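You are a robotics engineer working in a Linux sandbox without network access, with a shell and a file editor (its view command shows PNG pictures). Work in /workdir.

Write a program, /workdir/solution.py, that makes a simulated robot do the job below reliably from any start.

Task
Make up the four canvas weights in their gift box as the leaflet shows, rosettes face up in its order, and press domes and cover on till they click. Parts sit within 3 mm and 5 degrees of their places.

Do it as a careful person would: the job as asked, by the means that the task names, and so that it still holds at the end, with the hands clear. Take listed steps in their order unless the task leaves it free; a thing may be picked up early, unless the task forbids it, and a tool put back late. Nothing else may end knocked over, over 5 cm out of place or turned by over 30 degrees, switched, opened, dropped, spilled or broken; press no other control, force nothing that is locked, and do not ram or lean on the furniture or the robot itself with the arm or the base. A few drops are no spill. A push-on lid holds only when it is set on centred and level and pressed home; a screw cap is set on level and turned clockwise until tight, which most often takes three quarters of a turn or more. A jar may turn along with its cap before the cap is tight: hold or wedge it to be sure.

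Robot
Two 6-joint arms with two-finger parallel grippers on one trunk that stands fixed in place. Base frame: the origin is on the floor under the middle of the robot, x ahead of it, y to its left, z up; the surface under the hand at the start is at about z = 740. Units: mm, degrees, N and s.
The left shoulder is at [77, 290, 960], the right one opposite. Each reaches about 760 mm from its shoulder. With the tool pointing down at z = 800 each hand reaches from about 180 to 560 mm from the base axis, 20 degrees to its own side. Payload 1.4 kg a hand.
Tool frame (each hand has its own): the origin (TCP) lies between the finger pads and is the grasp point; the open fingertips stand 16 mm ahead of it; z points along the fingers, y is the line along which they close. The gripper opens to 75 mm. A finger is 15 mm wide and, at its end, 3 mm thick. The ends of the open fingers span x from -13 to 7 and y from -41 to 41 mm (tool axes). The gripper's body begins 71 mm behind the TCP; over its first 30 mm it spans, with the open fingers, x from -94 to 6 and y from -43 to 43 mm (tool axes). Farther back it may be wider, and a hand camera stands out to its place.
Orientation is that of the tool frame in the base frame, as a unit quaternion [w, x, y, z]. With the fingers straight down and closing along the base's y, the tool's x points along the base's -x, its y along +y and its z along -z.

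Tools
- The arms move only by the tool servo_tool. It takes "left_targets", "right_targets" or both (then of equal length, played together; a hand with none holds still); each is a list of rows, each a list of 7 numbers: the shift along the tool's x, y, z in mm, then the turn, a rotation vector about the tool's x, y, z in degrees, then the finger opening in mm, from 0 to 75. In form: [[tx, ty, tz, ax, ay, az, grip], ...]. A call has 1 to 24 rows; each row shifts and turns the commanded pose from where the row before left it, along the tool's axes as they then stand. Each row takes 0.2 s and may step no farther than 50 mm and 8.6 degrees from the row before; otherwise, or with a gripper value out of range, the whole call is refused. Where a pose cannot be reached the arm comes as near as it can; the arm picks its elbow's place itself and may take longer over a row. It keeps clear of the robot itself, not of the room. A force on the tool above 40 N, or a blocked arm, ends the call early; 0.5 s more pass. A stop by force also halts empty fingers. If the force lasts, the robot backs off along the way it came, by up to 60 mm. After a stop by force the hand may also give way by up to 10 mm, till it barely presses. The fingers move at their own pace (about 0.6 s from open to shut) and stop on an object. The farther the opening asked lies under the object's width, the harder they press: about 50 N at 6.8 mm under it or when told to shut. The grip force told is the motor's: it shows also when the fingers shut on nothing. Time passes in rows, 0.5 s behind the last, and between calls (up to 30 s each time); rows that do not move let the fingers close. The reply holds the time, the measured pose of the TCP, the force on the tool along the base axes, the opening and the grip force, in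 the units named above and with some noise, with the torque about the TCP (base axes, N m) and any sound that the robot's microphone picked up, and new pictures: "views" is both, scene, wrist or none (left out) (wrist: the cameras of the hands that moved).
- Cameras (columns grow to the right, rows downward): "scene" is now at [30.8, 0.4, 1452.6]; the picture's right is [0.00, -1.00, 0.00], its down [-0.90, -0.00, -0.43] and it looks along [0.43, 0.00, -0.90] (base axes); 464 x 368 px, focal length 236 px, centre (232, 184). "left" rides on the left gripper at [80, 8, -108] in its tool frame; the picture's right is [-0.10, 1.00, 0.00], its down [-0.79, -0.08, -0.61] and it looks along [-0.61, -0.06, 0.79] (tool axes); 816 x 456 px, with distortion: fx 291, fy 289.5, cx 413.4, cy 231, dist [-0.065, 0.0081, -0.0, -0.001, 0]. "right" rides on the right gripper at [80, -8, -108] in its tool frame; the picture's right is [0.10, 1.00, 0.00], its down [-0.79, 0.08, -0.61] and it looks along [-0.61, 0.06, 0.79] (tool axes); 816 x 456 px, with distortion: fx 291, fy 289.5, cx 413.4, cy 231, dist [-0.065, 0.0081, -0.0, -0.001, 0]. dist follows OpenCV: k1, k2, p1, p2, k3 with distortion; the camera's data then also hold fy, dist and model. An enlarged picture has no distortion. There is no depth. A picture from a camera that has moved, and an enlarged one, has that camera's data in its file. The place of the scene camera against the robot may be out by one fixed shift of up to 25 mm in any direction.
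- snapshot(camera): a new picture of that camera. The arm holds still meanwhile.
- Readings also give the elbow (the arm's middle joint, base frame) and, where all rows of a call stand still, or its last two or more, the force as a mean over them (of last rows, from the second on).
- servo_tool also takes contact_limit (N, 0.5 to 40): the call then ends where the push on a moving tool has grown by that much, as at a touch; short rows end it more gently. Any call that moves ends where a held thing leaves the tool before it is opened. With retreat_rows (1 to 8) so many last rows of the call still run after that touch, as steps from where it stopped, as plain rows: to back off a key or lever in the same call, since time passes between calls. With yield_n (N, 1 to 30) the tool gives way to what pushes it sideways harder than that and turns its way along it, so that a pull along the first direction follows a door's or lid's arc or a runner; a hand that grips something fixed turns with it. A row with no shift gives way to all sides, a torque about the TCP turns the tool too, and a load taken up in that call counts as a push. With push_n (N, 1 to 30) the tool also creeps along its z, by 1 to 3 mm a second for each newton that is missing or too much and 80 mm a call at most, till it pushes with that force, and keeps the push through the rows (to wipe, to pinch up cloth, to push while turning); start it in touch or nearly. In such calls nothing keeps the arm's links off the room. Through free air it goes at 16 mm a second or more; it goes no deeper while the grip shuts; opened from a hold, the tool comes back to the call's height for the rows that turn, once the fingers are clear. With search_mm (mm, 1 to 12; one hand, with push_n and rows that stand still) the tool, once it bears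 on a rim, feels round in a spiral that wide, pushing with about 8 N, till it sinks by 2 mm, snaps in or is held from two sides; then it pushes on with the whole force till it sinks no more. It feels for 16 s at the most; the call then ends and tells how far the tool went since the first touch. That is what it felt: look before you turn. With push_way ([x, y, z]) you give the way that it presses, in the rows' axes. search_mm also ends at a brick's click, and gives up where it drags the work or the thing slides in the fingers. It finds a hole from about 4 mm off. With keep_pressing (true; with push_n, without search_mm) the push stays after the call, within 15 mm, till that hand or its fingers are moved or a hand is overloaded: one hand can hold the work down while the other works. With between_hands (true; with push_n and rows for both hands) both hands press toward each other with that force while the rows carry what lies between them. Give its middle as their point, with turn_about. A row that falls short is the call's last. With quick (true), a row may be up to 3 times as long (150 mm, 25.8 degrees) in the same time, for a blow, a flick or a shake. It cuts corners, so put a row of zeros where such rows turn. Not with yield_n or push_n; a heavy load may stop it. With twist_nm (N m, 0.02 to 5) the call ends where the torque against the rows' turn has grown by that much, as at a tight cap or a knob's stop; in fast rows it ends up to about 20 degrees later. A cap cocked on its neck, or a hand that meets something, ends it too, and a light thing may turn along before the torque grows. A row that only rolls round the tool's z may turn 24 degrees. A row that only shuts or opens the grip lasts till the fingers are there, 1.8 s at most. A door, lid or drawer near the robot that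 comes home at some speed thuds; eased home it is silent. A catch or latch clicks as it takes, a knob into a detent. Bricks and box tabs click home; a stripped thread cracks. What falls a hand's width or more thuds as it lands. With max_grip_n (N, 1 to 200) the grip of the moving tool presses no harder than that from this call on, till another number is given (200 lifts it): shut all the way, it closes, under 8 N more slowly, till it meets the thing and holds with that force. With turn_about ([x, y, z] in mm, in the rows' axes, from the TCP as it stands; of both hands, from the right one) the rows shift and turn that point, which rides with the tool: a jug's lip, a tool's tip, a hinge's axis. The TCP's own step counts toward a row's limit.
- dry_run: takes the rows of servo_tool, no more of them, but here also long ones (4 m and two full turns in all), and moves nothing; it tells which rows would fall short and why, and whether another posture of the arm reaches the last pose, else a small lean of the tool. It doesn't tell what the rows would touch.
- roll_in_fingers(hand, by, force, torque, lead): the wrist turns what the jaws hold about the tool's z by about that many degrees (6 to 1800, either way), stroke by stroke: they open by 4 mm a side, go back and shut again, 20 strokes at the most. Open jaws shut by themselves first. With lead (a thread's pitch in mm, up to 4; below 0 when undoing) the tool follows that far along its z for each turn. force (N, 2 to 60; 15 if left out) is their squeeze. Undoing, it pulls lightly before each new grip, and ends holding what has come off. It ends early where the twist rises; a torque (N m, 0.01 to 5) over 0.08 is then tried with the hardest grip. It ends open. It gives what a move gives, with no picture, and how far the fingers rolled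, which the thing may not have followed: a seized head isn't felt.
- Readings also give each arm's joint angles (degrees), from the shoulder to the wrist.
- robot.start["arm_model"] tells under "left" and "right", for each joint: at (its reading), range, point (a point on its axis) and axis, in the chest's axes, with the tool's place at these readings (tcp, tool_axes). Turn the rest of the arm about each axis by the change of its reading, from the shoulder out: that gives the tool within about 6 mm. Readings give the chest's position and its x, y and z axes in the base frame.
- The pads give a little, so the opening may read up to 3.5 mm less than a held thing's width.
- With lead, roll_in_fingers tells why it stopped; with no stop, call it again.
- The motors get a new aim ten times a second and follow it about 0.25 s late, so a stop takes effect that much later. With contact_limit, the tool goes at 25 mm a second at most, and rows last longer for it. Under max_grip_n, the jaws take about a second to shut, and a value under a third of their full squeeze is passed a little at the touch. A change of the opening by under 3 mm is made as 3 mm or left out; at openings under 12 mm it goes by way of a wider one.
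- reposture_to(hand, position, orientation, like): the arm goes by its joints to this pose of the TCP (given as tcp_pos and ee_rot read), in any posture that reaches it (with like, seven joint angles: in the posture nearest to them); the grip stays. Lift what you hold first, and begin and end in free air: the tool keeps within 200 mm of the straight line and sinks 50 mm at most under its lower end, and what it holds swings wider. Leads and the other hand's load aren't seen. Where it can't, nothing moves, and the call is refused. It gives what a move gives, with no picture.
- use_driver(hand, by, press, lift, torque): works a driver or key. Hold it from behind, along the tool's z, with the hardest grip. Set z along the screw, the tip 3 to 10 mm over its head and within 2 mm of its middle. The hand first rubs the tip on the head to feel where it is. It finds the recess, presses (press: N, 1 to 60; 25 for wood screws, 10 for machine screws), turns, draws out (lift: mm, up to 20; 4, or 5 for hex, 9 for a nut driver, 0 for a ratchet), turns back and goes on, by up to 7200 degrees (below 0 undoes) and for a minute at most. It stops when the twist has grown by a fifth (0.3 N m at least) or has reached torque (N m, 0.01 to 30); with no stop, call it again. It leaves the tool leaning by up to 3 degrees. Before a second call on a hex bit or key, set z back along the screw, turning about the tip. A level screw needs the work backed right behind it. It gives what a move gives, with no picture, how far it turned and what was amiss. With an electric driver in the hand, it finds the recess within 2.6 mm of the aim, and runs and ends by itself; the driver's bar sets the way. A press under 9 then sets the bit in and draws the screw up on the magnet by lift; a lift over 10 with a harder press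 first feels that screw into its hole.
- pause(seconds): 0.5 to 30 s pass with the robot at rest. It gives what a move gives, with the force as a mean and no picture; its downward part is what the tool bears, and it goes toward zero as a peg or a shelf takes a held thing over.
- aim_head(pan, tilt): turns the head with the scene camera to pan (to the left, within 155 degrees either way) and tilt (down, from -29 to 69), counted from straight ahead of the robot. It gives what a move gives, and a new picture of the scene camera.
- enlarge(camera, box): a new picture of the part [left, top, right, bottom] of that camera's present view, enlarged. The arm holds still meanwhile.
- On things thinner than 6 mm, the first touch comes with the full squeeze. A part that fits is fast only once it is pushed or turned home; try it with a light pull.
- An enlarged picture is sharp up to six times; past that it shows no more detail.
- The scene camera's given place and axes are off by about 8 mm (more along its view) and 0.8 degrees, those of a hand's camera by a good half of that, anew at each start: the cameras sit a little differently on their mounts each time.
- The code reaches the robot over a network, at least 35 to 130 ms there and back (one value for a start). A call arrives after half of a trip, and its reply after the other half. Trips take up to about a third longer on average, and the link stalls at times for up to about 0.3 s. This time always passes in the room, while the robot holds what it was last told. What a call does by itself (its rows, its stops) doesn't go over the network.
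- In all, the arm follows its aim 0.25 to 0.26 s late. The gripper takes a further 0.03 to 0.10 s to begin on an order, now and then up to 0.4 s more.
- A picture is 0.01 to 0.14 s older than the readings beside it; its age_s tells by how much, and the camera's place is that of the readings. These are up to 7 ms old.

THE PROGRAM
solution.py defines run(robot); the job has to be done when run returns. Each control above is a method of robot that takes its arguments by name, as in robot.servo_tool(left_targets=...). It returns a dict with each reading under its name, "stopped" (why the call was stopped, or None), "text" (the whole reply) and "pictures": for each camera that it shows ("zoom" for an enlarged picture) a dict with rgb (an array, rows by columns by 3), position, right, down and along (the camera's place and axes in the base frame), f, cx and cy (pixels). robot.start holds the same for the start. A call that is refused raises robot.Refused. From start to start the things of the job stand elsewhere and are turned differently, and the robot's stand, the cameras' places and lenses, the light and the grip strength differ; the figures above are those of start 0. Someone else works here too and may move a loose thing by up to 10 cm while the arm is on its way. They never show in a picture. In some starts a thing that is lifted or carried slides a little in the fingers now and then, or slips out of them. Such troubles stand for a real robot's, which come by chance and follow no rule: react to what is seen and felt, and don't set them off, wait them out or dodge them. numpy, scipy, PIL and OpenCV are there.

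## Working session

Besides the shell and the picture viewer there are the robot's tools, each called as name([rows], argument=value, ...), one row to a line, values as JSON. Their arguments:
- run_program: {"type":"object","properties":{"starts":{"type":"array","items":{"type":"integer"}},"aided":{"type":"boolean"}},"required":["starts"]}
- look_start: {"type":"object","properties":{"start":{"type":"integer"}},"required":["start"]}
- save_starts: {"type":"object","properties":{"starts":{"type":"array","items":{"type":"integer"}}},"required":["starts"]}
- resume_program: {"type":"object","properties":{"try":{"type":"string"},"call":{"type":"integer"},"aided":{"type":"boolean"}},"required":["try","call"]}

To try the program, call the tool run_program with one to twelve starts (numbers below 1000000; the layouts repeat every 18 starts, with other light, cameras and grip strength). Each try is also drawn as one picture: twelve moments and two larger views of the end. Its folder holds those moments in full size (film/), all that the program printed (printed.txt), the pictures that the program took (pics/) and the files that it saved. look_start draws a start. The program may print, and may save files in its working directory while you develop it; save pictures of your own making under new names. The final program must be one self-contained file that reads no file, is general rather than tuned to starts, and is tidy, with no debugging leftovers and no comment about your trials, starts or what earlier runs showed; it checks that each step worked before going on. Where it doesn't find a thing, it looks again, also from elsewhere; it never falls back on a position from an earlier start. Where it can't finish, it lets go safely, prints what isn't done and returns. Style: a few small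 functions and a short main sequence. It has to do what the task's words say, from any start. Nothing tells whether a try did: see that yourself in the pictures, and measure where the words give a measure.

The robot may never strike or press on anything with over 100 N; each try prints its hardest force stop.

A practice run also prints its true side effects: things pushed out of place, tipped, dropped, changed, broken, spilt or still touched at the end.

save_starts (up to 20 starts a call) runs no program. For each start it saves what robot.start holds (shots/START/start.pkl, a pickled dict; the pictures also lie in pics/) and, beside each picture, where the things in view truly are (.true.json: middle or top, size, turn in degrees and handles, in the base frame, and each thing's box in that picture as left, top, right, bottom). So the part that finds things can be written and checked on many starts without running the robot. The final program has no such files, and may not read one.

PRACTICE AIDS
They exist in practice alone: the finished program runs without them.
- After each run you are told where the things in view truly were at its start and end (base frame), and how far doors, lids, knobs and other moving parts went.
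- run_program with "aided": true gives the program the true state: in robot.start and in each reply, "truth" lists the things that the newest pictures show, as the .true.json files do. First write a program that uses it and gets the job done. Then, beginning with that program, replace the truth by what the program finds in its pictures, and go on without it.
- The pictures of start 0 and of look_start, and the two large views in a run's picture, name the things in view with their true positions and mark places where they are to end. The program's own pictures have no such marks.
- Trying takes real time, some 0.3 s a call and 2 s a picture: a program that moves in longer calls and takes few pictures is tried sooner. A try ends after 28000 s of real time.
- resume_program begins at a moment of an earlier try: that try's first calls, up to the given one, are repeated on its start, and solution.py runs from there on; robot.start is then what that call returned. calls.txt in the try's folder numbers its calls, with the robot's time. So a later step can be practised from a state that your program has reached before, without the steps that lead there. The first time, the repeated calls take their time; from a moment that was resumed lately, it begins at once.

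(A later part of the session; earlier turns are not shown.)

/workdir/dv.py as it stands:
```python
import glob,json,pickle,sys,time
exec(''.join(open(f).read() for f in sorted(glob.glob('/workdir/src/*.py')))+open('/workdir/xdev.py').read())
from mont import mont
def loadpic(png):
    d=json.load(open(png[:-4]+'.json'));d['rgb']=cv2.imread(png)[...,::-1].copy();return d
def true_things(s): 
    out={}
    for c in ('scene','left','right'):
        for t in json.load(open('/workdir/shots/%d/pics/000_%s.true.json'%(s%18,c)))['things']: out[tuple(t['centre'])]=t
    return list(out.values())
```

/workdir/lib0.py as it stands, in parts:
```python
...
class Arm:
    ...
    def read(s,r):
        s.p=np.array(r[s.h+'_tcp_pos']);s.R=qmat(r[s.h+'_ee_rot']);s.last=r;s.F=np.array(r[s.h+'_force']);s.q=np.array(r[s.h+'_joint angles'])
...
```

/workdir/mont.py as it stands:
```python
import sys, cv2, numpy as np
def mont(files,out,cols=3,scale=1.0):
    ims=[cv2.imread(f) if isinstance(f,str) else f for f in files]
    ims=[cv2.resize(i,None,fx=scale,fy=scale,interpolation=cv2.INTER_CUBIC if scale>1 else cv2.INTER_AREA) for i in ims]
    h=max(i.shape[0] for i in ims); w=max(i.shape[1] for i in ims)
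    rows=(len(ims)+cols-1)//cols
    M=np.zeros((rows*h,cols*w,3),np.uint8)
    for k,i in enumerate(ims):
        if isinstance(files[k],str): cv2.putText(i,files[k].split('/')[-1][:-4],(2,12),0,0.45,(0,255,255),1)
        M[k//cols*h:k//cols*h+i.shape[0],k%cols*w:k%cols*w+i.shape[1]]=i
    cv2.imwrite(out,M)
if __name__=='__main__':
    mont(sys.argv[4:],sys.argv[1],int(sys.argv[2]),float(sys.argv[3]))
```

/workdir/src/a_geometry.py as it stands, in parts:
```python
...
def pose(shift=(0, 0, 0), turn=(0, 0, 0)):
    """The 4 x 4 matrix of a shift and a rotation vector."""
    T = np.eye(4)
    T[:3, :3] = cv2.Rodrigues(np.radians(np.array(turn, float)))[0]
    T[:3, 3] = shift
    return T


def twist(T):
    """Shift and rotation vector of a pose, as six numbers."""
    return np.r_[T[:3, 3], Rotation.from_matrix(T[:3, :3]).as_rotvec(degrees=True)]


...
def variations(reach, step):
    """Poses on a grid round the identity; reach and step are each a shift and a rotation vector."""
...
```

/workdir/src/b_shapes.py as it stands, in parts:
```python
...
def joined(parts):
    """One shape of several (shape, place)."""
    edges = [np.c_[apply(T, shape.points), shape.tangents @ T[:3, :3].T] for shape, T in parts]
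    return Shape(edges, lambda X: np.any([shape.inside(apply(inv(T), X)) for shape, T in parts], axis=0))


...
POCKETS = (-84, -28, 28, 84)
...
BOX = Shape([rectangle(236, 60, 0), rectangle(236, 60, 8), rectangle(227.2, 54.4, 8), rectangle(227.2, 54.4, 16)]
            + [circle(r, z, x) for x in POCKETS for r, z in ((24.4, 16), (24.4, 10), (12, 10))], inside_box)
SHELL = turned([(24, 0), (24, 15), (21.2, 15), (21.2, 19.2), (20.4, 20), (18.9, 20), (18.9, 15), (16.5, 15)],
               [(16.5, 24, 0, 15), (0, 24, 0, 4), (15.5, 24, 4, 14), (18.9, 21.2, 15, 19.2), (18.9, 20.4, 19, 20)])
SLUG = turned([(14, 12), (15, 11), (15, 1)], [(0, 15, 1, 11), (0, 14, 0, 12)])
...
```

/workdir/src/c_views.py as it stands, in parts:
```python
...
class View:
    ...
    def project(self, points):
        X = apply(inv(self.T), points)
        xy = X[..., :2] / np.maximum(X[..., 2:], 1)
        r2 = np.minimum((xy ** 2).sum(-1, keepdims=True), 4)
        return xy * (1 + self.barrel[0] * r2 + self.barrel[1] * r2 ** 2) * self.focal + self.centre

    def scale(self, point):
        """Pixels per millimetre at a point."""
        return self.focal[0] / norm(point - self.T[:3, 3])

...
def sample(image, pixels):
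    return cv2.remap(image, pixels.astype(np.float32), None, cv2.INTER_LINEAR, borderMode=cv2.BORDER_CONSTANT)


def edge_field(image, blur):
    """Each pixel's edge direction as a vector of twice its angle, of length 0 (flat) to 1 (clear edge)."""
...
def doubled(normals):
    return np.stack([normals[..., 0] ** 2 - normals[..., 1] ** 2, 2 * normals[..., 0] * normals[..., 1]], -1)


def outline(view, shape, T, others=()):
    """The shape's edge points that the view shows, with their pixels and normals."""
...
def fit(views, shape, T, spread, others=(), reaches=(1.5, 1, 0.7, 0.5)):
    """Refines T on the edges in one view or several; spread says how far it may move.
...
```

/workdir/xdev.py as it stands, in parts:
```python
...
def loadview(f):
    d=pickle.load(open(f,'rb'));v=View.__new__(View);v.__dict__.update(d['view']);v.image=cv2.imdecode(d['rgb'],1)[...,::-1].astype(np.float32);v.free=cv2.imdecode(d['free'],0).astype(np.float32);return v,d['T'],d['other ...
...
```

```bash
cd /workdir && grep -n "" runs/035_start44/log.txt | sed -n 8,48p | cut -c1-260; echo; grep -h "BOX=" runs/03*/log.txt | grep -oE "BOX=\[[^]]*\]" | sort | uniq -c | sort -rn | awk '{print $2,$3,$4}' | tr '\n' ' ' | cut -c1-1500; cat m_ov.py | head -30
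```

```text
8:12| held=[-0.8 -0.3 0.3 -0.0] sup=0.82 box=0.90 moved=[0.6 -0.3 0.0] miss=[-1.3 -0.0 -0.5]
9:13| held=[-0.1 0.2 -0.5 -0.2] sup=0.80 box=0.91 moved=[0.1 -0.1 0.4] miss=[0.1 0.5 -0.9]
10:14| box=0.86 moved=[1.2 2.5 -0.1] RES [0.2 0.1 0.2 0.1 -0.0] 0.86 1.00
11:15| == shell -28 left 0.54 0 13
12:17| loc=[1.0 -0.1 -0.4] z=-0.36 sup=0.86 looks=1.00 loc=[-0.3 0.3 0.3] z=-0.08 sup=0.83 looks=1.00 miss=[-0.3 0.7 -0.4] w=47.00
13:17| held=[-0.2 1.1 0.1 0.1] sup=0.81 held=[-5.1 -0.1 4.8 6.8] sup=0.44 box=0.88 moved=[-0.9 -1.6 -0.9] miss=[-2.7 5.1 19.4]
14:18| BLOCKED held=[2.0 -0.2 -2.0 -0.4] sup=0.52 box=0.87 moved=[1.5 2.4 1.3] miss=[-6.1 -0.6 2.9]
15:19| held=[2.3 -0.5 -2.0 -4.2] sup=0.82 box=0.86 moved=[-1.0 0.0 -1.5] miss=[1.0 -2.3 -0.1]
16:20| held=[-1.4 -0.5 0.8 4.0] sup=0.58 box=0.86 moved=[-0.5 -0.8 0.2] miss=[-0.2 1.7 0.5]
17:21| held=[2.3 0.3 -0.8 -4.1] sup=0.83 box=0.86 moved=[0.8 0.1 -0.1] miss=[-0.0 -2.1 -0.3]
18:22| held=[-2.0 -0.4 4.0 2.8] sup=0.65 box=0.84 moved=[-0.3 -1.0 0.2] miss=[-0.4 3.2 4.0]
19:23| held=[3.3 -0.3 -3.8 -4.3] sup=0.80 box=0.86 moved=[-0.4 0.7 -1.1] miss=[1.4 -3.9 -2.4]
20:24| held=[-0.5 0.5 -0.2 -0.2] sup=0.81 box=0.87 moved=[-1.5 1.2 0.7] miss=[1.9 -0.6 -1.2]
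21:25| TROUBLE the shell part does not come to rest over its seat
22:25| BOX=[-0.4 0.3 -0.1] head=0.87 by=[-0.1 0.7 0.6 0.0 -0.0 1.2] map re517,-157 ye447,-88 gr516,-87 bl447,-158 sh302,374 sh430,366 do348,-46 do352,62 do312,-232 do443,-256 sl266,162 sl312,201 sl462,282 sl587,409 co548,2
23:25| stopped=stopped in row 11 (left hand): the held thing left the tool; the commanded pose is now the measured one heard=thud stopped in row 11 (left h=the held thing left the tool; the commanded pose is now the measured one TROUBLE the left arm stopped: s
24:25| BOX=[-0.5 0.3 -0.1] head=0.87 by=[-0.1 0.7 0.7 0.0 -0.0 1.2] map re517,-157 ye447,-88 gr516,-87 bl447,-158 sh302,374 sh430,366 do348,-46 do352,62 do312,-232 do443,-256 sl266,162 sl312,201 sl462,282 sl587,408 co548,2
25:25| box=0.90 moved=[-1.4 -1.9 -0.1] RES [-0.9 0.5 0.7 0.7 1.6] 0.26 0.00 RES [-8.9 5.1 7.2 -0.1 -0.1] 0.38 0.00 RES [-10.3 4.4 3.9 0.1 22.9] 0.33 0.00
26:26| BOX=[0.9 2.2 0.0] head=0.87 by=[1.9 -0.4 0.7 0.0 -0.0 1.4] map re518,-157 ye447,-88 gr516,-87 bl447,-158 sh301,374 sh430,366 do348,-46 do352,62 do312,-232 do443,-256 sl266,162 sl312,201 sl462,282 sl587,409 co548,2
27:26| == shell -28 left 0.83 0 25
28:28| loc=[4.2 -2.4 -0.9] z=-0.89 sup=0.84 looks=1.00 loc=[-0.2 0.1 0.5] z=-0.39 sup=0.86 looks=1.00 miss=[-0.2 0.0 -1.5] w=47.00
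29:28| held=[-0.5 0.1 0.3 0.0] sup=0.84 held=[0.6 0.0 -0.3 -0.2] sup=0.80 box=0.86 moved=[-0.0 0.3 0.2] miss=[-2.9 -3.0 15.4]
30:29| held=[-0.2 -0.2 0.4 0.1] sup=0.81 box=0.84 moved=[0.5 1.8 0.3] miss=[-0.6 -2.5 0.5]
31:30| held=[0.5 0.1 -0.5 -0.2] sup=0.83 box=0.85 moved=[0.1 0.2 -0.3] miss=[-0.4 0.7 -0.2]
32:31| box=0.87 moved=[0.0 -0.3 -0.0] RES [-0.1 -0.0 0.1 -0.4 -0.3] 0.85 1.00
33:32| box=0.86 moved=[0.0 -1.0 -0.2] RES [0.9 0.4 0.8 1.0 -1.9] 0.27 0.00 RES [6.0 2.6 1.3 -4.3 -4.2] 0.42 0.00 RES [5.3 1.6 -0.5 -10.5 -12.9] 0.31 0.00
34:33| BOX=[0.5 1.3 -0.2] head=0.82 by=[0.9 0.1 0.9 0.0 -0.0 1.5] map re517,-157 ye447,-88 gr516,-87 bl447,-158 sh302,374 do348,-46 do312,-232 do352,62 do443,-256 sl266,162 sl312,201 sl462,282 sl587,408 co548,208
35:33| == shell 28 left 0.67 0 32
36:35| loc=[2.2 -0.4 0.5] z=0.55 sup=0.86 looks=1.00 loc=[-0.0 -0.1 0.2] z=0.77 sup=0.85 looks=1.00 miss=[0.0 0.3 -1.3] w=46.70
37:35| held=[-0.1 -0.5 0.5 -0.1] sup=0.86 held=[0.2 0.6 -0.6 -0.1] sup=0.81 box=0.82 moved=[-1.2 -1.0 -0.4] miss=[-2.6 -0.7 14.1]
38:36| held=[-0.4 -0.2 0.7 -0.0] sup=0.80 box=0.81 moved=[0.2 0.4 0.6] miss=[0.9 -0.6 -0.4]
39:37| held=[0.1 0.2 -0.7 -0.3] sup=0.80 box=0.82 moved=[-0.6 -0.3 -0.4] miss=[0.7 0.2 -1.0]
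40:38| box=0.84 moved=[1.0 0.9 0.5] RES [0.5 0.1 0.1 -0.0 0.0] 0.81 1.00
41:39| box=0.89 moved=[0.1 1.8 -1.0] RES [-0.8 0.5 0.8 1.0 0.7] 0.29 0.00 RES [-6.7 2.6 1.7 -5.6 10.8] 0.37 0.00 RES [-8.0 4.6 -0.4 2.2 17.9] 0.37 0.00
42:40| BOX=[0.7 -0.6 0.8] head=0.78 by=[-0.8 -0.5 1.7 0.0 -0.0 1.2] map re517,-157 ye447,-88 gr516,-87 bl447,-158 do348,-46 do312,-232 do352,62 do443,-256 sl266,162 sl312,201 sl462,283 sl587,409 co548,208
43:41| loc=[-11.8 7.5 -3.3] z=-3.35 sup=0.40 looks=1.00 SEARCH 
44:41| SEARCH 
45:41| SEARCH 
46:41| SEARCH 
47:41| SEARCH 
48:41| SEARCH 

BOX=[0.1 -0.0 -0.1] BOX=[-2.5 1.9 -0.5] BOX=[-2.5 1.9 -0.6] BOX=[1.5 1.1 1.0] BOX=[1.4 -2.1 0.4] BOX=[1.2 1.4 1.0] BOX=[0.0 -0.0 -0.1] BOX=[-2.0 2.1 -1.6] BOX=[-1.7 -0.1 0.9] BOX=[-0.1 -0.0 0.2] BOX=[4.4 -2.2 -5.3] BOX=[3.9 -0.3 -3.1] BOX=[3.4 -0.5 -2.7] BOX=[2.2 3.1 -0.9] BOX=[1.8 -2.1 1.2] BOX=[1.8 -2.1 1.0] BOX=[1.8 -0.2 -4.4] BOX=[1.6 1.8 1.2] BOX=[1.6 -1.8 0.7] BOX=[1.5 1.7 0.9] BOX=[1.5 1.6 0.7] BOX=[1.5 -2.0 1.0] BOX=[1.5 -2.0 0.9] BOX=[1.5 -1.8 0.8] BOX=[1.4 1.6 0.9] BOX=[1.4 -2.2 0.8] BOX=[1.3 1.7 0.9] BOX=[1.3 1.6 1.3] BOX=[1.3 1.6 0.9] BOX=[1.3 1.6 0.8] BOX=[1.3 0.1 1.4] BOX=[1.3 -2.2 0.9] BOX=[1.3 -1.9 0.8] BOX=[1.3 -1.9 0.7] BOX=[1.2 1.6 1.1] BOX=[1.2 -1.9 0.7] BOX=[1.1 1.9 -5.5] BOX=[1.1 1.6 1.3] BOX=[1.1 1.6 1.2] BOX=[1.1 1.4 1.1] BOX=[1.1 1.4 -2.7] BOX=[1.1 0.3 -1.5] BOX=[1.1 -2.4 1.1] BOX=[1.1 -2.4 1.0] BOX=[1.1 -1.9 1.0] BOX=[1.1 -1.8 0.8] BOX=[1.1 -1.7 0.8] BOX=[1.0 0.6 -1.6] BOX=[0.9 2.2 0.0] BOX=[0.8 0.3 -1.1] BOX=[0.7 -1.3 0.3] BOX=[0.7 -1.2 0.1] BOX=[0.7 -0.6 0.8] BOX=[0.7 -0.3 -0.7] BOX=[0.6 1.1 -2.7] BOX=[0.6 -0.6 0.9] BOX=[0.5 1.3 -0.2] BOX=[0.5 1.2 -0.7] BOX=[0.5 1.2 -0.6] BOX=[0.4 0.5 -0.6] BOX=[0.3 -4.8 -0.8] BOX=[0.3 -1.2 -0.3] BOX=[0.1 0.0 -0.0] BOX=[0.0 0.0 0.0] BOX=[-2.0 -1.3 -1.6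] BOX=[-1.7 1.1 0.2] BOX=[-1.5 0.5 -1.6] BOX=[-1.3 1.6 -1.1] BOX=[-1.1 -0.8 0.2] BOX=[-0.9 0.9 -0.1] BOX=[-0.9 -0.7 -0.1] BOX=[-0.8 0.6 0.1] BOX=[-0.7 0.9 -0.5] BOX=[-0.5 0.3 -0.1] BOX=[-0.5 -1.3 1.2] BOX=[-0.5 -1.3 0.1] BOX=[-0.4 0.3 -0.1] BOX=[-0.4 -1.2 -0.4] BOX=[-
from dv import *
ims=[]
for f in sys.argv[3:]:
    im=cv2.imread(f);im=(255*(im/255.)**.6).astype(np.uint8);h,w=im.shape[:2];k=int(sys.argv[2]);im=im[:,max(0,w//2-k):w//2+k];cv2.putText(im,f.split('/')[-1][:-4],(2,12),0,.45,(0,255,255),1);ims.append(im)
mont(ims,'/tmp/m.jpg',int(sys.argv[1]))
```

```bash
cd /workdir && grep -n "" runs/035_start36/log.txt | sed -n '/== slug/,$p' | head -50 | cut -c1-330; ls runs/035_start36/ck*
```

```text
38:41| == slug -84 left 0.55 0 -39
39:43| loc=[-3.6 -0.0 1.5] z=1.47 sup=0.80 looks=1.00 loc=[0.5 0.6 0.1] z=1.58 sup=0.91 looks=1.00 miss=[-0.9 0.1 -1.1] w=28.80
40:43| held=[-0.3 0.3 -0.1 0.4] sup=0.88 held=[-0.2 0.1 -0.4 0.5] sup=0.93 box=0.80 moved=[2.2 -3.3 0.8] shell=[0.3 0.1] s=0.80 miss=[-3.7 3.4 12.0]
41:44| held=[0.8 -0.2 0.0 0.1] sup=0.93 box=0.87 moved=[1.2 1.3 0.5] shell=[0.4 0.1] s=0.83 miss=[-1.5 -2.3 -0.2]
42:45| held=[-0.2 0.2 -0.4 -0.1] sup=0.94 box=0.85 moved=[0.4 0.4 0.0] shell=[0.4 0.2] s=0.82 miss=[-0.8 -0.5 -0.6]
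43:46| box=0.70 moved=[-1.0 -1.7 0.7] RES [-0.0 -0.2 0.4 0.1 -0.5] 0.81 1.00
44:47| == slug -28 left 0.14 0 -15
45:49| loc=[-2.1 2.6 -0.4] z=-0.40 sup=0.86 looks=1.00 loc=[-0.8 -1.8 0.1] z=-0.26 sup=0.89 looks=1.00 miss=[0.8 0.7 -0.7] w=28.80
46:49| held=[0.2 -0.3 0.8 0.2] sup=0.88 held=[-0.5 0.3 0.3 -0.2] sup=0.93 box=0.73 moved=[-2.1 1.7 -0.4] shell=[-0.7 0.1] s=0.75 miss=[-1.8 -1.3 11.3]
47:50| held=[-0.1 0.2 0.2 0.3] sup=0.94 box=0.74 moved=[0.6 1.2 0.1] shell=[-0.4 0.5] s=0.75 miss=[0.1 -1.6 -0.8]
48:51| held=[0.3 0.1 -0.1 -0.0] sup=0.93 box=0.83 moved=[0.2 0.6 -0.0] shell=[-0.6 0.5] s=0.83 miss=[-0.5 -0.2 0.2]
49:52| box=0.76 moved=[0.2 -1.6 0.2] RES [0.4 0.3 -0.2 -0.5 -0.8] 0.82 1.00
50:53| == slug 28 left 0.13 0 -14
51:56| loc=[-3.8 1.2 -0.3] z=-0.30 sup=0.78 looks=1.00 loc=[-0.6 0.0 1.2] z=0.90 sup=0.89 looks=1.00 loc=[-0.4 0.6 -0.1] z=0.85 sup=0.88 looks=1.00 miss=[-0.3 0.0 -0.6] w=28.80
52:56| held=[0.3 0.1 0.4 0.5] sup=0.84 held=[-0.1 -0.1 0.3 -0.1] sup=0.93 box=0.72 moved=[-2.5 -0.0 -1.5] shell=[0.6 -0.1] s=0.79 miss=[-2.1 -0.2 14.0]
53:57| held=[-0.1 -0.1 0.4 -0.0] sup=0.91 box=0.79 moved=[1.0 1.6 0.5] shell=[0.6 0.1] s=0.76 miss=[-0.3 -1.3 -0.5]
54:58| held=[0.3 0.4 -0.0 -0.0] sup=0.95 box=0.81 moved=[0.0 -0.8 0.1] shell=[0.5 0.1] s=0.78 miss=[1.0 -0.1 0.9]
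55:59| held=[-0.3 0.0 -0.1 0.1] sup=0.92 box=0.80 moved=[0.0 0.8 0.1] shell=[0.5 0.1] s=0.77 miss=[0.2 -0.9 0.6]
56:60| box=0.71 moved=[-0.6 -1.5 -0.6] RES [0.3 -0.1 0.3 -1.2 1.9] 0.47 1.00 RES [-2.2 -0.9 4.9 -8.0 17.4] 0.52 1.00
57:61| == slug 84 left 0.16 0 -5
58:63| loc=[-3.5 2.1 -0.4] z=-0.39 sup=0.87 looks=1.00 loc=[-0.7 -0.7 0.7] z=0.28 sup=0.89 looks=1.00 miss=[0.5 0.4 -0.1] w=28.80
59:63| held=[0.4 0.4 0.4 0.5] sup=0.87 held=[-0.7 -0.3 0.6 -0.1] sup=0.85 box=0.78 moved=[-1.1 0.3 0.2] shell=[-0.0 0.0] s=0.73 miss=[-3.2 -1.4 13.2]
60:64| held=[-0.1 -0.1 0.2 0.1] sup=0.92 box=0.61 moved=[0.7 -0.7 -1.6] shell=[0.2 0.2] s=0.35 miss=[-0.8 1.0 1.7]
61:65| held=[0.3 0.2 0.2 -0.4] sup=0.92 box=0.61 moved=[-0.7 0.2 -0.3] shell=[-0.0 -0.3] s=0.37 miss=[0.9 -0.4 0.3]
62:66| box=0.65 moved=[-0.4 0.6 2.3] RES [-0.6 0.4 0.2 -0.1 2.2] 0.28 1.00 RES [-0.9 -1.7 7.1 -17.7 16.9] 0.58 1.00
63:67| rub [-4.3 2.3 0.0] [-8.2 4.8 -1.6] [2.1 -0.1 6.3]
64:67| box=0.68 moved=[-0.0 -0.5 0.2] RES [-0.6 0.4 0.4 -0.3 2.0] 0.30 1.00 RES [-1.3 -1.6 7.2 -17.6 18.5] 0.57 1.00
65:68| rub [-3.9 3.2 0.0] [-6.1 5.1 -0.5] [1.3 -0.7 6.5]
66:68| box=0.69 moved=[-0.1 -0.3 0.2] RES [-0.2 -0.1 0.5 -0.7 0.7] 0.15 1.00 RES [-0.7 -1.3 7.6 -17.4 15.7] 0.53 1.00
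67:69| == slug 84 left 0.50 0 -60
68:71| loc=[1.1 0.0 -0.9] z=20.04 sup=0.95 looks=1.00 loc=[-0.5 -0.1 0.1] z=20.19 sup=0.96 looks=1.00 miss=[-1.0 0.4 -0.4] w=0.00
69:71| TROUBLE the slug part is not in the fingers
70:71| BOX=[0.8 0.3 -1.1] head=0.73 by=[-0.1 -0.2 0.3 0.0 0.0 0.7] map re449,-205 ye361,-160 gr428,-138 bl383,-227 do244,-32 do268,-158 do241,-286 do390,-338 co512,32
71:71| box=0.62 moved=[0.4 0.0 -0.3] RES [0.2 0.1 2.8 2.2 4.3] 0.31 0.68 RES [0.1 -1.5 4.6 -16.6 -2.7] 0.90 1.00
72:72| rub [-4.5 -0.4 0.0] [-4.4 0.9 0.6] [2.0 -2.1 8.4]
73:72| box=0.66 moved=[0.7 1.8 -0.1] RES [0.4 0.2 3.0 3.0 4.1] 0.33 0.73 RES [0.4 -1.5 5.3 -16.5 -0.5] 0.87 1.00
74:73| rub [-4.5 -1.1 0.0] [-3.2 0.7 0.9] [1.6 -1.4 8.4]
75:73| box=0.64 moved=[-0.2 -0.2 -0.0] RES [0.1 0.1 2.8 1.3 3.7] 0.29 0.73 RES [-0.2 -1.5 4.7 -16.4 0.4] 0.89 1.00
76:74| == slug 84 left 3.42 0 -2
77:76| loc=[-0.9 -0.5 -0.2] z=18.60 sup=0.98 looks=1.00 loc=[-0.3 -0.7 0.3] z=18.88 sup=0.98 looks=1.00 miss=[0.9 1.4 -0.0] w=0.00
78:76| TROUBLE the slug part is not in the fingers
79:76| BOX=[-0.5 -1.3 0.1] head=0.74 by=[-1.5 0.9 0.9 0.0 0.0 -0.6] map re449,-205 ye361,-160 gr428,-138 bl383,-227 do244,-32 do268,-158 do241,-286 do390,-338 co512,32
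80:76| box=0.64 moved=[-1.0 -1.6 0.4] RES [-0.1 -0.0 2.4 0.1 4.5] 0.31 0.73 RES [5.2 -0.7 12.3 -13.8 -4.7] 0.63 0.77 RES [0.1 -1.5 4.6 -16.7 -1.6] 0.89 1.00
81:77| rub [-4.5 -0.4 0.0] [-3.2 0.9 1.0] [0.7 -1.1 8.4]
82:77| box=0.63 moved=[1.1 1.3 -0.3] RES [0.2 0.2 2.6 2.3 3.8] 0.31 0.73 RES [0.4 -1.6 5.3 -16.8 -0.7] 0.89 1.00
83:78| rub [-4.5 -1.3 0.0] [-3.3 0.1 1.5] [1.5 -1.6 9.0]
84:78| box=0.62 moved=[-0.0 0.2 0.2] RES [-0.9 0.1 1.7 -1.0 3.3] 0.33 0.82 RES [0.6 -1.7 5.7 -16.7 -0.6] 0.87 1.00
85:79| == slug 84 left 3.68 10 -1
86:81| loc=[-0.8 -0.5 -0.6] z=18.31 sup=0.98 looks=1.00 loc=[-0.6 -0.3 0.3] z=18.61 sup=0.96 looks=1.00 miss=[0.5 0.9 -0.4] w=0.00
87:81| TROUBLE the slug part is not in the fingers
runs/035_start36/ck0067_ready.pkl
runs/035_start36/ck0257_shells.pkl
```

```bash
cd /workdir && python3 m_ov.py 3 230 runs/035_start44/v01[789]_*.jpg runs/035_start44/v02[0-2]_*.jpg && cp /tmp/m.jpg /tmp/m1.jpg; python3 m_ov.py 3 230 runs/035_start36/v05[89]_*.jpg runs/035_start36/v060_*.jpg runs/035_start36/v06[456]_*.jpg; grep -E " v(59|60|65|66) " runs/035_start36/trace.txt | cut -c1-200; sed -n 1,12p runs/035_start36/calls.txt | cut -c1-150
```

```text
368 v59 l rows2 g0 [370.4, 47.7, 789.1] F[-0.3, -0.7, -0.1] w28.8 gf18 q[39.2, 46.4, 0.0, 83.6, 48.7, 87.1, -11.7] 
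369 v59 l rows2 g0 [370.6, 47.6, 789.0] F[-0.5, -0.7, -0.8] w28.8 gf19 q[39.1, 46.4, 0.0, 83.6, 48.6, 87.0, -11.7] 
370 v59 l rows2 g0 [369.1, 46.9, 788.3] F[1.2, -0.6, 0.0] w28.8 gf18 q[39.2, 46.4, 0.0, 83.9, 48.5, 86.7, -11.6] 
371 v59 l rows2 g0 [368.1, 49.0, 787.1] F[0.8, -0.3, -0.2] w28.8 gf18 q[39.1, 46.4, 0.0, 84.2, 48.4, 86.7, -11.7] 
372 v59 l rows2 g0 [367.7, 49.2, 787.0] F[-0.6, 0.9, -0.3] w28.8 gf18 q[39.1, 46.4, 0.0, 84.2, 48.6, 86.7, -11.7] 
373 v59 l rows2 g0 [367.8, 48.7, 787.2] F[0.1, 0.1, -0.3] w28.8 gf18 q[39.1, 46.4, 0.0, 84.2, 48.5, 86.7, -11.6] 
374 v59 l rows2 g0 [368.9, 48.5, 788.4] F[-0.3, 0.7, -0.9] w28.8 gf18 q[39.1, 46.4, 0.0, 83.8, 48.7, 86.7, -11.7] 
375 v59 l rows2 g0 [369.6, 47.5, 789.1] F[-1.0, 0.6, -0.5] w28.8 gf18 q[39.1, 46.4, 0.0, 83.6, 48.7, 86.7, -11.6] 
377 v60 l rows1 g-1 [369.7, 47.1, 789.1] F[0.7, 0.3, -0.6] w28.8 gf18 q[39.1, 46.4, 0.0, 83.6, 48.7, 86.7, -11.7] 
378 v60 l rows1 g39 [369.6, 47.0, 789.0] F[0.7, 0.6, -0.3] w38.8 gf0 q[39.2, 46.4, 0.0, 83.6, 48.7, 86.7, -11.7] 
379 v60 l rows4 g39 [368.2, 49.0, 818.3] F[0.6, -0.3, -0.5] w38.8 gf0 q[39.0, 43.2, 0.0, 82.1, 53.5, 86.7, -11.7] 
380 v60 l rows3 g75 [367.8, 48.2, 807.5] F[0.3, -0.6, 0.8] w74.8 gf0 q[39.3, 43.7, 0.0, 83.9, 50.6, 86.8, -12.5] 
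381 v60 l rows1 g-1 [366.6, 49.4, 803.9] F[-0.8, 0.5, 0.9] w74.8 gf0 q[39.3, 44.2, 0.0, 83.9, 50.7, 86.9, -12.5] 
406 v65 l rows2 g0 [373.6, 101.1, 788.3] F[-0.4, -0.3, -1.3] w28.8 gf18 q[32.3, 40.3, 0.0, 94.9, 42.9, 86.6, -12.0] 
407 v65 l rows2 g0 [374.9, 100.7, 787.6] F[-0.9, -0.8, 0.7] w28.8 gf19 q[32.2, 40.3, 0.0, 94.9, 42.5, 86.6, -12.0] 
408 v65 l rows2 g0 [374.6, 100.8, 787.1] F[0.6, -0.5, 0.9] w28.8 gf18 q[32.2, 40.3, 0.0, 95.0, 42.4, 86.6, -12.0] 
409 v65 l rows2 g0 [374.3, 101.1, 787.1] F[1.5, -0.6, 2.7] w28.8 gf18 q[32.1, 40.3, 0.0, 95.1, 42.4, 86.3, -12.0] 
410 v65 l rows2 g0 [373.8, 101.1, 787.2] F[1.0, -0.2, 1.6] w28.8 gf18 q[32.2, 40.3, 0.0, 95.1, 42.5, 86.3, -12.0] 
411 v65 l rows2 g0 [373.9, 101.2, 787.1] F[1.6, -0.7, 1.9] w28.8 gf19 q[32.1, 40.3, 0.0, 95.1, 42.4, 86.3, -12.0] 
412 v65 l rows2 g0 [373.2, 101.0, 787.1] F[1.0, -0.9, 1.5] w28.8 gf19 q[32.1, 40.3, 0.0, 95.1, 42.6, 86.2, -11.9] 
413 v65 l rows2 g0 [372.7, 101.4, 786.9] F[0.3, -1.3, 2.5] w28.8 gf19 q[32.2, 40.3, 0.0, 95.1, 42.7, 86.3, -12.0] 
415 v66 l rows1 g-1 [373.4, 101.1, 787.1] F[-1.5, 1.0, 2.5] w28.8 gf18 q[32.2, 40.3, 0.0, 95.1, 42.6, 86.3, -12.0] 
416 v66 l rows1 g39 [373.3, 100.5, 787.2] F[0.6, 0.3, -0.5] w38.8 gf0 q[32.2, 40.3, 0.0, 95.1, 42.5, 86.3, -12.0] 
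417 v66 l rows4 g39 [373.0, 102.2, 816.5] F[0.5, -1.4, -0.8] w38.8 gf0 q[32.0, 36.9, 0.0, 93.4, 47.5, 86.3, -12.0] 
418 v66 l rows3 g75 [372.3, 102.6, 805.3] F[1.3, -0.1, 2.0] w74.8 gf0 q[32.6, 38.1, 0.0, 94.2, 45.8, 87.3, -12.4] 
419 v66 l rows1 g-1 [371.1, 102.3, 803.5] F[-0.2, 0.8, -0.1] w74.8 gf0 q[32.7, 38.4, 0.0, 94.2, 45.8, 87.3, -12.4] 
1 1.1 s aim_head
2 5.9 s servo_tool
3 6.7 s reposture_to
4 11.7 s servo_tool
5 12.5 s reposture_to
6 12.6 s enlarge
7 12.6 s enlarge
8 12.7 s enlarge
9 12.8 s enlarge
10 12.8 s enlarge
11 12.9 s enlarge
12 13.0 s enlarge
```

View /tmp/m1.jpg

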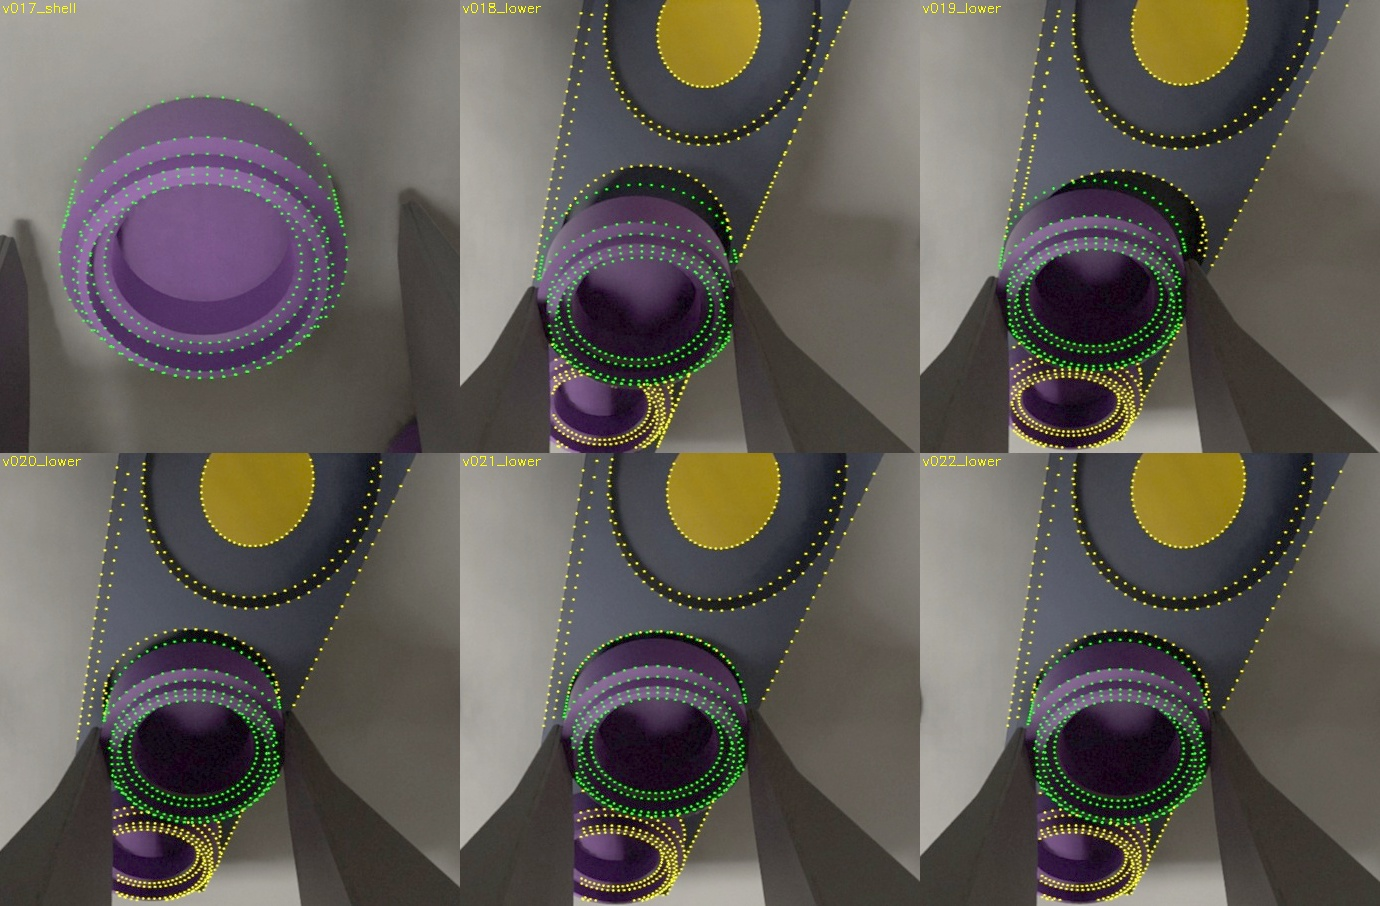

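View /tmp/m.jpg

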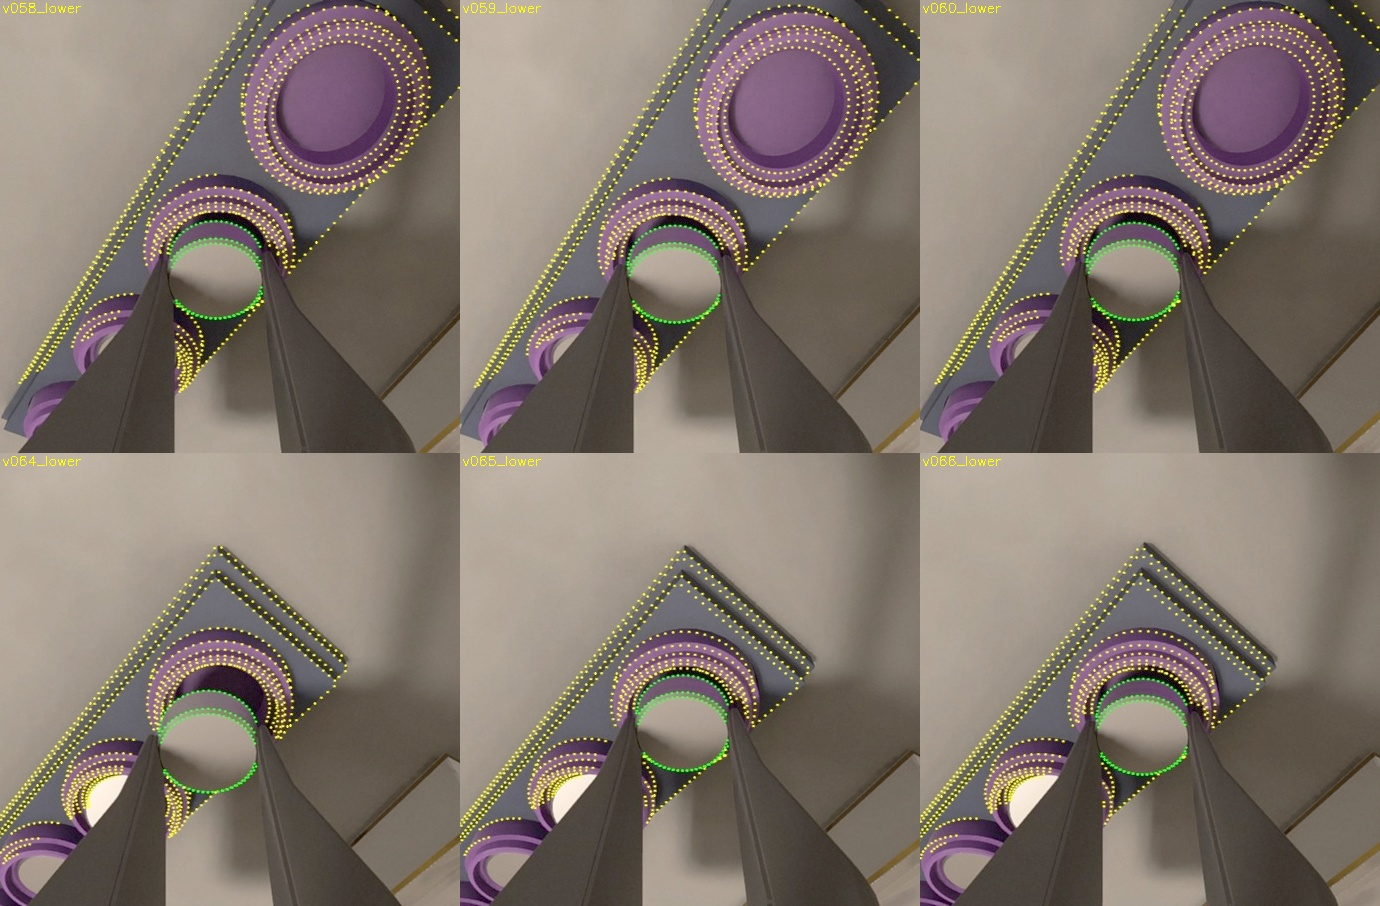

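```bash
cd /workdir && cat dv.py; cat > m_ms.py <<'EOF'
from dv import *
import time
def peaks(views, shape, poses, others=(), step=1.0, count=5):
    T, scores = poses[len(poses) // 2], np.zeros(len(poses))
    for view in np.atleast_1d(views):
        points, _, normals = outline(view, shape, T, others)
        keep = slice(None, None, len(points) // 150 + 1)
        field = edge_field(view.image, 0.4 * step * view.scale(T[:3, 3])) * view.free[..., None]
        for first in range(0, len(poses), 4000):
            some = poses[first:first + 4000]
            placed = points[keep] @ some[:, :3, :3].transpose(0, 2, 1) + some[:, None, :3, 3]
            scores[first:first + 4000] += (sample(field, view.project(placed)) * doubled(normals[keep])).sum((1, 2))
    out=[]
    for _ in range(count):
        k=scores.argmax();out.append((poses[k],scores[k]));scores[norm(poses[:,:3,3]-poses[k,:3,3],axis=1)<1.8*step]=-9
    return out
_,T0,_=loadview('runs/035_start44/v017_shell.pkl')
for n in (18,19,20,21,22,23):
    v,T,_=loadview('runs/035_start44/v%03d_lower.pkl'%n)
    if n==18:
        v20,T20,_=loadview('runs/035_start44/v020_lower.pkl');rel=inv(v20.T)@T20[0]
    S=v.T@rel
    t=time.time();F,s=fit(v,SHELL,S,(2,.4,2,.4,3,.01));print(n,'from v20 pose',twist(inv(S)@F),s,'t',round(time.time()-t,2),'logged',twist(inv(S)@T[0]))
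    for P,sc in peaks(v,SHELL,T[0]@variations((6,0,6,0,9,0),(1,1,1,1,3,1))):
        F,s=fit(v,SHELL,P,(2,.4,2,.4,3,.01));print('    ',round(sc,1),twist(inv(S)@P),twist(inv(S)@F),round(s,2))
EOF
python3 m_ms.py
```

```text
import glob,json,pickle,sys,time
exec(''.join(open(f).read() for f in sorted(glob.glob('/workdir/src/*.py')))+open('/workdir/xdev.py').read())
from mont import mont
def loadpic(png):
    d=json.load(open(png[:-4]+'.json'));d['rgb']=cv2.imread(png)[...,::-1].copy();return d
def true_things(s): 
    out={}
    for c in ('scene','left','right'):
        for t in json.load(open('/workdir/shots/%d/pics/000_%s.true.json'%(s%18,c)))['things']: out[tuple(t['centre'])]=t
    return list(out.values())
18 from v20 pose [ 0.7 -0.  -0.2  0.  -2.2  0. ] 0.8112676056338028 t 0.02 logged [-5.1  1.1  4.2 -0.3  4.6  0.2]
     45.8 [-5.1  1.1  4.2 -0.3  4.6  0.2] [-5.1  1.   4.1 -0.3  4.7  0.2] 0.46
     45.5 [-3.2  1.1  3.  -0.3  1.6  0.2] [-2.5  0.8  3.  -0.2  0.2  0.2] 0.57
     44.1 [-1.3  1.1  1.9 -0.3 -1.4  0.2] [-1.8  0.6  2.3 -0.1 -0.5  0.2] 0.61
     42.7 [ 0.4  1.1 -1.3 -0.3 -1.4  0.2] [ 0.2  1.  -1.1 -0.3 -1.   0.2] 0.46
     42.1 [-1.5  1.1 -0.1 -0.3  1.6  0.2] [-2.4  0.9  1.3 -0.3  1.9  0.2] 0.46
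19 from v20 pose [ 0.3  0.  -0.2  0.1 -0.3 -0. ] 0.7971014492753623 t 0.02 logged [-3.2  0.6  1.6 -0.2  4.2  0.2]
     54.8 [-1.2  0.6  1.5 -0.2  1.2  0.2] [ 0.1  0.1 -0.1  0.1 -0.2  0.2] 0.79
     53.5 [ 1.6  0.6 -1.7 -0.2 -1.8  0.2] [ 0.4  0.  -0.3  0.1 -0.4  0.2] 0.8
     53.3 [-0.4  0.6 -0.6 -0.2  1.2  0.2] [ 0.2  0.  -0.2  0.1 -0.3  0.2] 0.8
     52.6 [-3.2  0.6  1.6 -0.2  4.2  0.2] [-2.8  0.4  1.2 -0.1  4.   0.2] 0.51
     50.6 [ 1.4  0.6 -3.7 -0.2  1.2  0.2] [ 0.5  0.1 -2.2  0.1  1.4  0.2] 0.57
20 from v20 pose [ 0.1 -0.  -0.1 -0.  -0.1 -0. ] 0.8155619596541787 t 0.02 logged [-0.  0.  0. -0. -0.  0.]
     61.7 [-0.  0.  0. -0. -0.  0.] [ 0.1 -0.  -0.1 -0.  -0.1 -0. ] 0.81
     57.9 [ 1.  0. -2. -0. -0.  0.] [ 0.2 -0.  -0.2 -0.  -0.2  0. ] 0.81
     56.5 [-2.  0.  1. -0.  3.  0.] [-0. -0.  0. -0.  0.  0.] 0.81
     56.0 [ 2.  0. -4. -0. -0.  0.] [ 0.4 -0.1 -2.1  0.1  1.5  0. ] 0.59
     53.1 [-4.  0.  2. -0.  6. -0.] [-2.4  0.1  0.8  0.   4.1 -0. ] 0.51
21 from v20 pose [ 0.2  0.  -0.1  0.  -0.2  0. ] 0.8260869565217391 t 0.02 logged [-2.3  0.3  0.5  0.3  4.   0.2]
     60.4 [-2.3  0.3  0.5  0.3  4.   0.2] [-2.3  0.3  0.5  0.4  4.1  0.2] 0.57
     59.3 [-0.3  0.4 -0.6  0.3  1.   0.2] [-0.3  0.2 -1.2  0.4  2.   0.2] 0.59
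     57.2 [ 1.6  0.4 -1.8  0.3 -2.   0.2] [ 0.3  0.1 -0.3  0.3 -0.3  0.2] 0.82
     55.8 [ 1.5  0.4 -3.8  0.3  1.   0.2] [ 0.4  0.2 -2.2  0.4  1.6  0.2] 0.58
     55.7 [-3.1  0.3  2.6  0.3  4.   0.2] [-0.1  0.1  0.1  0.2  0.1  0.2] 0.81
22 from v20 pose [ 0.2  0.  -0.2 -0.  -0.2  0. ] 0.8126801152737753 t 0.02 logged [ 0.2  0.  -0.2  0.  -0.2  0.1]
     64.3 [ 0.2  0.  -0.2  0.  -0.2  0.1] [ 0.2  0.  -0.2  0.  -0.2  0.1] 0.81
     61.1 [ 1.2  0.  -2.2  0.  -0.2  0.1] [ 0.3  0.  -0.3  0.  -0.3  0.1] 0.81
     58.5 [-1.8  0.   0.8  0.   2.8  0.1] [ 0.   0.  -0.   0.  -0.1  0.1] 0.82
     56.5 [ 2.2  0.  -4.2  0.  -0.2  0.1] [ 0.1 -0.  -1.9  0.1  1.8  0.1] 0.58
     53.9 [-3.8  0.   1.8  0.   5.8  0.1] [-1.8  0.   0.1  0.   3.5  0.1] 0.55
23 from v20 pose [ 0.2  0.  -0.1  0.  -0.2  0. ] 0.8367346938775511 t 0.02 logged [-3.5  0.8  3.7  0.1  2.6  0.4]
     54.9 [-3.5  0.8  3.7  0.1  2.6  0.4] [-3.4  0.7  3.5  0.   2.5  0.4] 0.62
     54.9 [-1.7  0.8  0.6  0.1  2.6  0.4] [-2.5  0.6  0.8  0.1  3.7  0.4] 0.56
     53.5 [-3.6  0.8  1.7  0.   5.6  0.4] [-2.5  0.6  0.8  0.1  3.9  0.4] 0.57
     53.0 [-0.8  0.8 -1.4  0.1  2.6  0.4] [-2.2  0.5  0.3  0.2  3.8  0.4] 0.58
     51.7 [ 1.2  0.8 -1.5  0.1 -0.4  0.4] [ 0.3  0.1 -0.2  0.2 -0.3  0.4] 0.84
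```

```bash
cd /workdir && cat > m_ms2.py <<'EOF'
exec(open('m_ms.py').read().split("_,T0,_=")[0])
shape=joined([(BOX,np.eye(4))]+[(SHELL,pose((x,0,10))) for x in POCKETS]+[(SLUG,pose((x,0,14))) for x in POCKETS[:3]])
for n in (64,65,66):
    v,T,_=loadview('runs/035_start36/v%03d_lower.pkl'%n);B=T[1];oth=[(SLUG,T[0])]
    t=time.time();F,s=fit(v,shape,B,(3,3,2,.4,.4,1),oth,(2,1.5,1,.7,.5));print(n,twist(inv(B)@F),round(s,2),'t',round(time.time()-t,2),'lean',twist(B)[3:],B[2,3],'miss',(inv(B)@T[0])[:3,3])
    for sp in ((3,3,2,.4,.4,1),(3,3,3,1.5,1.5,1)):
      for P,sc in peaks(v,shape,B@variations((4,4,4,0,0,1),(1,1,1,1,1,1)),oth,count=4):
        F,s=fit(v,shape,P,sp,oth);print('    ',round(sc,1),twist(inv(B)@P),twist(inv(B)@F),round(s,2),'miss',(inv(F)@T[0])[:3,3])
EOF
python3 m_ms2.py; grep -n "off=" runs/035_start36/log.txt | cut -c1-300
```

```text
64 [-0.1 -0.1 -0.4 -0.1 -0.  -0. ] 0.78 t 0.46 lean [ 0.1 -0.1 88.1] 739.8937843456366 miss [82.5  3.2 40. ]
     115.5 [ 0.  0.  0. -0.  0.  0.] [-0.1 -0.1 -0.4 -0.1 -0.  -0. ] 0.78 miss [82.6  3.3 40.4]
     105.9 [-1. -1. -3. -0.  0.  0.] [-0.1 -0.1 -0.5 -0.1 -0.  -0. ] 0.78 miss [82.6  3.3 40.5]
     100.3 [ 1.  0.  2. -0.  0.  0.] [-0.1 -0.1 -0.4 -0.1 -0.  -0. ] 0.77 miss [82.6  3.3 40.4]
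     97.2 [ 2.  1.  4. -0.  0.  0.] [ 0.8  0.   0.6 -0.3 -0.4  0. ] 0.68 miss [82.   2.9 38.9]
     115.5 [ 0.  0.  0. -0.  0.  0.] [-0.1 -0.1 -0.4 -0.1 -0.  -0. ] 0.78 miss [82.6  3.3 40.4]
     105.9 [-1. -1. -3. -0.  0.  0.] [-0.1 -0.1 -0.4 -0.1 -0.  -0. ] 0.78 miss [82.6  3.3 40.4]
     100.3 [ 1.  0.  2. -0.  0.  0.] [-0.1 -0.1 -0.4 -0.1 -0.  -0. ] 0.78 miss [82.6  3.3 40.4]
     97.2 [ 2.  1.  4. -0.  0.  0.] [ 1.6 -0.   1.  -0.7 -1.   0.2] 0.67 miss [81.6  2.5 37.6]
65 [-0.3 -0.1 -0.6  0.2  0.5 -0.1] 0.61 t 0.4 lean [ 0.1  0.  88.4] 738.2721794797707 miss [85.   0.9 28.5]
     97.6 [ 2.  0.  1. -0. -0. -0.] [ 2.2  0.3  1.5 -0.  -0.1  0. ] 0.79 miss [82.8  0.5 26.9]
     92.6 [ 3.  1.  4. -0. -0. -0.] [ 2.2  0.3  1.6 -0.  -0.1  0. ] 0.8 miss [82.8  0.5 26.8]
     88.1 [ 1. -0. -1. -0. -0. -0.] [ 2.2  0.3  1.5 -0.  -0.1  0. ] 0.8 miss [82.8  0.5 26.9]
     83.2 [ 0.  0.  1. -0. -0. -0.] [ 0.1  0.   0.2 -0.1 -0.2  0. ] 0.59 miss [85.   0.7 28.1]
     97.6 [ 2.  0.  1. -0. -0. -0.] [ 2.2  0.3  1.5 -0.  -0.1  0. ] 0.79 miss [82.8  0.5 26.9]
     92.6 [ 3.  1.  4. -0. -0. -0.] [ 2.2  0.3  1.5 -0.  -0.1  0. ] 0.79 miss [82.8  0.5 26.8]
     88.1 [ 1. -0. -1. -0. -0. -0.] [ 2.2  0.3  1.5 -0.  -0.1  0. ] 0.79 miss [82.8  0.5 26.9]
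     83.2 [ 0.  0.  1. -0. -0. -0.] [ 0.3 -0.   0.3 -0.3 -0.6  0.1] 0.59 miss [85.   0.6 27.3]
66 [-0.2 -0.1 -0.7  0.1  0.1 -0. ] 0.62 t 0.42 lean [ 0.4  0.  88.3] 737.9857664920578 miss [83.6 -0.8 27.2]
     97.6 [ 2.  0.  1. -0. -0.  0.] [ 2.2  0.3  1.8 -0.2  0.2 -0. ] 0.76 miss [81.4 -1.2 25.7]
     94.6 [ 3.  1.  3. -0. -0.  0.] [ 2.2  0.3  1.8 -0.2  0.2 -0. ] 0.76 miss [81.4 -1.2 25.6]
     89.5 [ 1.  0. -1. -0. -0.  0.] [ 2.2  0.3  1.7 -0.2  0.2 -0. ] 0.76 miss [81.4 -1.2 25.7]
     84.2 [-1.  0. -1. -0. -0.  0.] [-0.4 -0.1 -1.   0.1  0.1 -0. ] 0.63 miss [84.  -0.6 28.2]
     97.6 [ 2.  0.  1. -0. -0.  0.] [ 2.1  0.3  1.9 -0.4  0.3 -0. ] 0.77 miss [81.4 -1.2 25.7]
     94.6 [ 3.  1.  3. -0. -0.  0.] [ 2.2  0.3  1.9 -0.5  0.3 -0. ] 0.78 miss [81.4 -1.3 25.6]
     89.5 [ 1.  0. -1. -0. -0.  0.] [ 2.1  0.3  1.9 -0.4  0.3 -0. ] 0.78 miss [81.4 -1.2 25.7]
     84.2 [-1.  0. -1. -0. -0.  0.] [-0.5 -0.1 -1.2  0.3  0.1 -0. ] 0.63 miss [84.1 -0.5 28.5]
2:6| sup=0.95 sup=0.97 sup=0.91 sup=0.93 sup=0.90 sup=0.93 left off=[0.0 0.1 1.1 0.4 2.8 -1.5] stand=[-0.1 -0.1 2.6 0.1 -0.1 0.0] mount=[8.9 3.2 -2.5 0.1 0.0 -0.3]
3:12| sup=0.93 sup=0.88 sup=0.85 sup=0.89 sup=0.96 sup=0.94 right off=[0.1 0.0 0.7 -0.2 0.3 0.8] stand=[0.8 3.5 0.7 -0.2 -0.2 0.0] mount=[-0.1 -2.7 -1.3 -0.1 -0.2 -0.1]
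```

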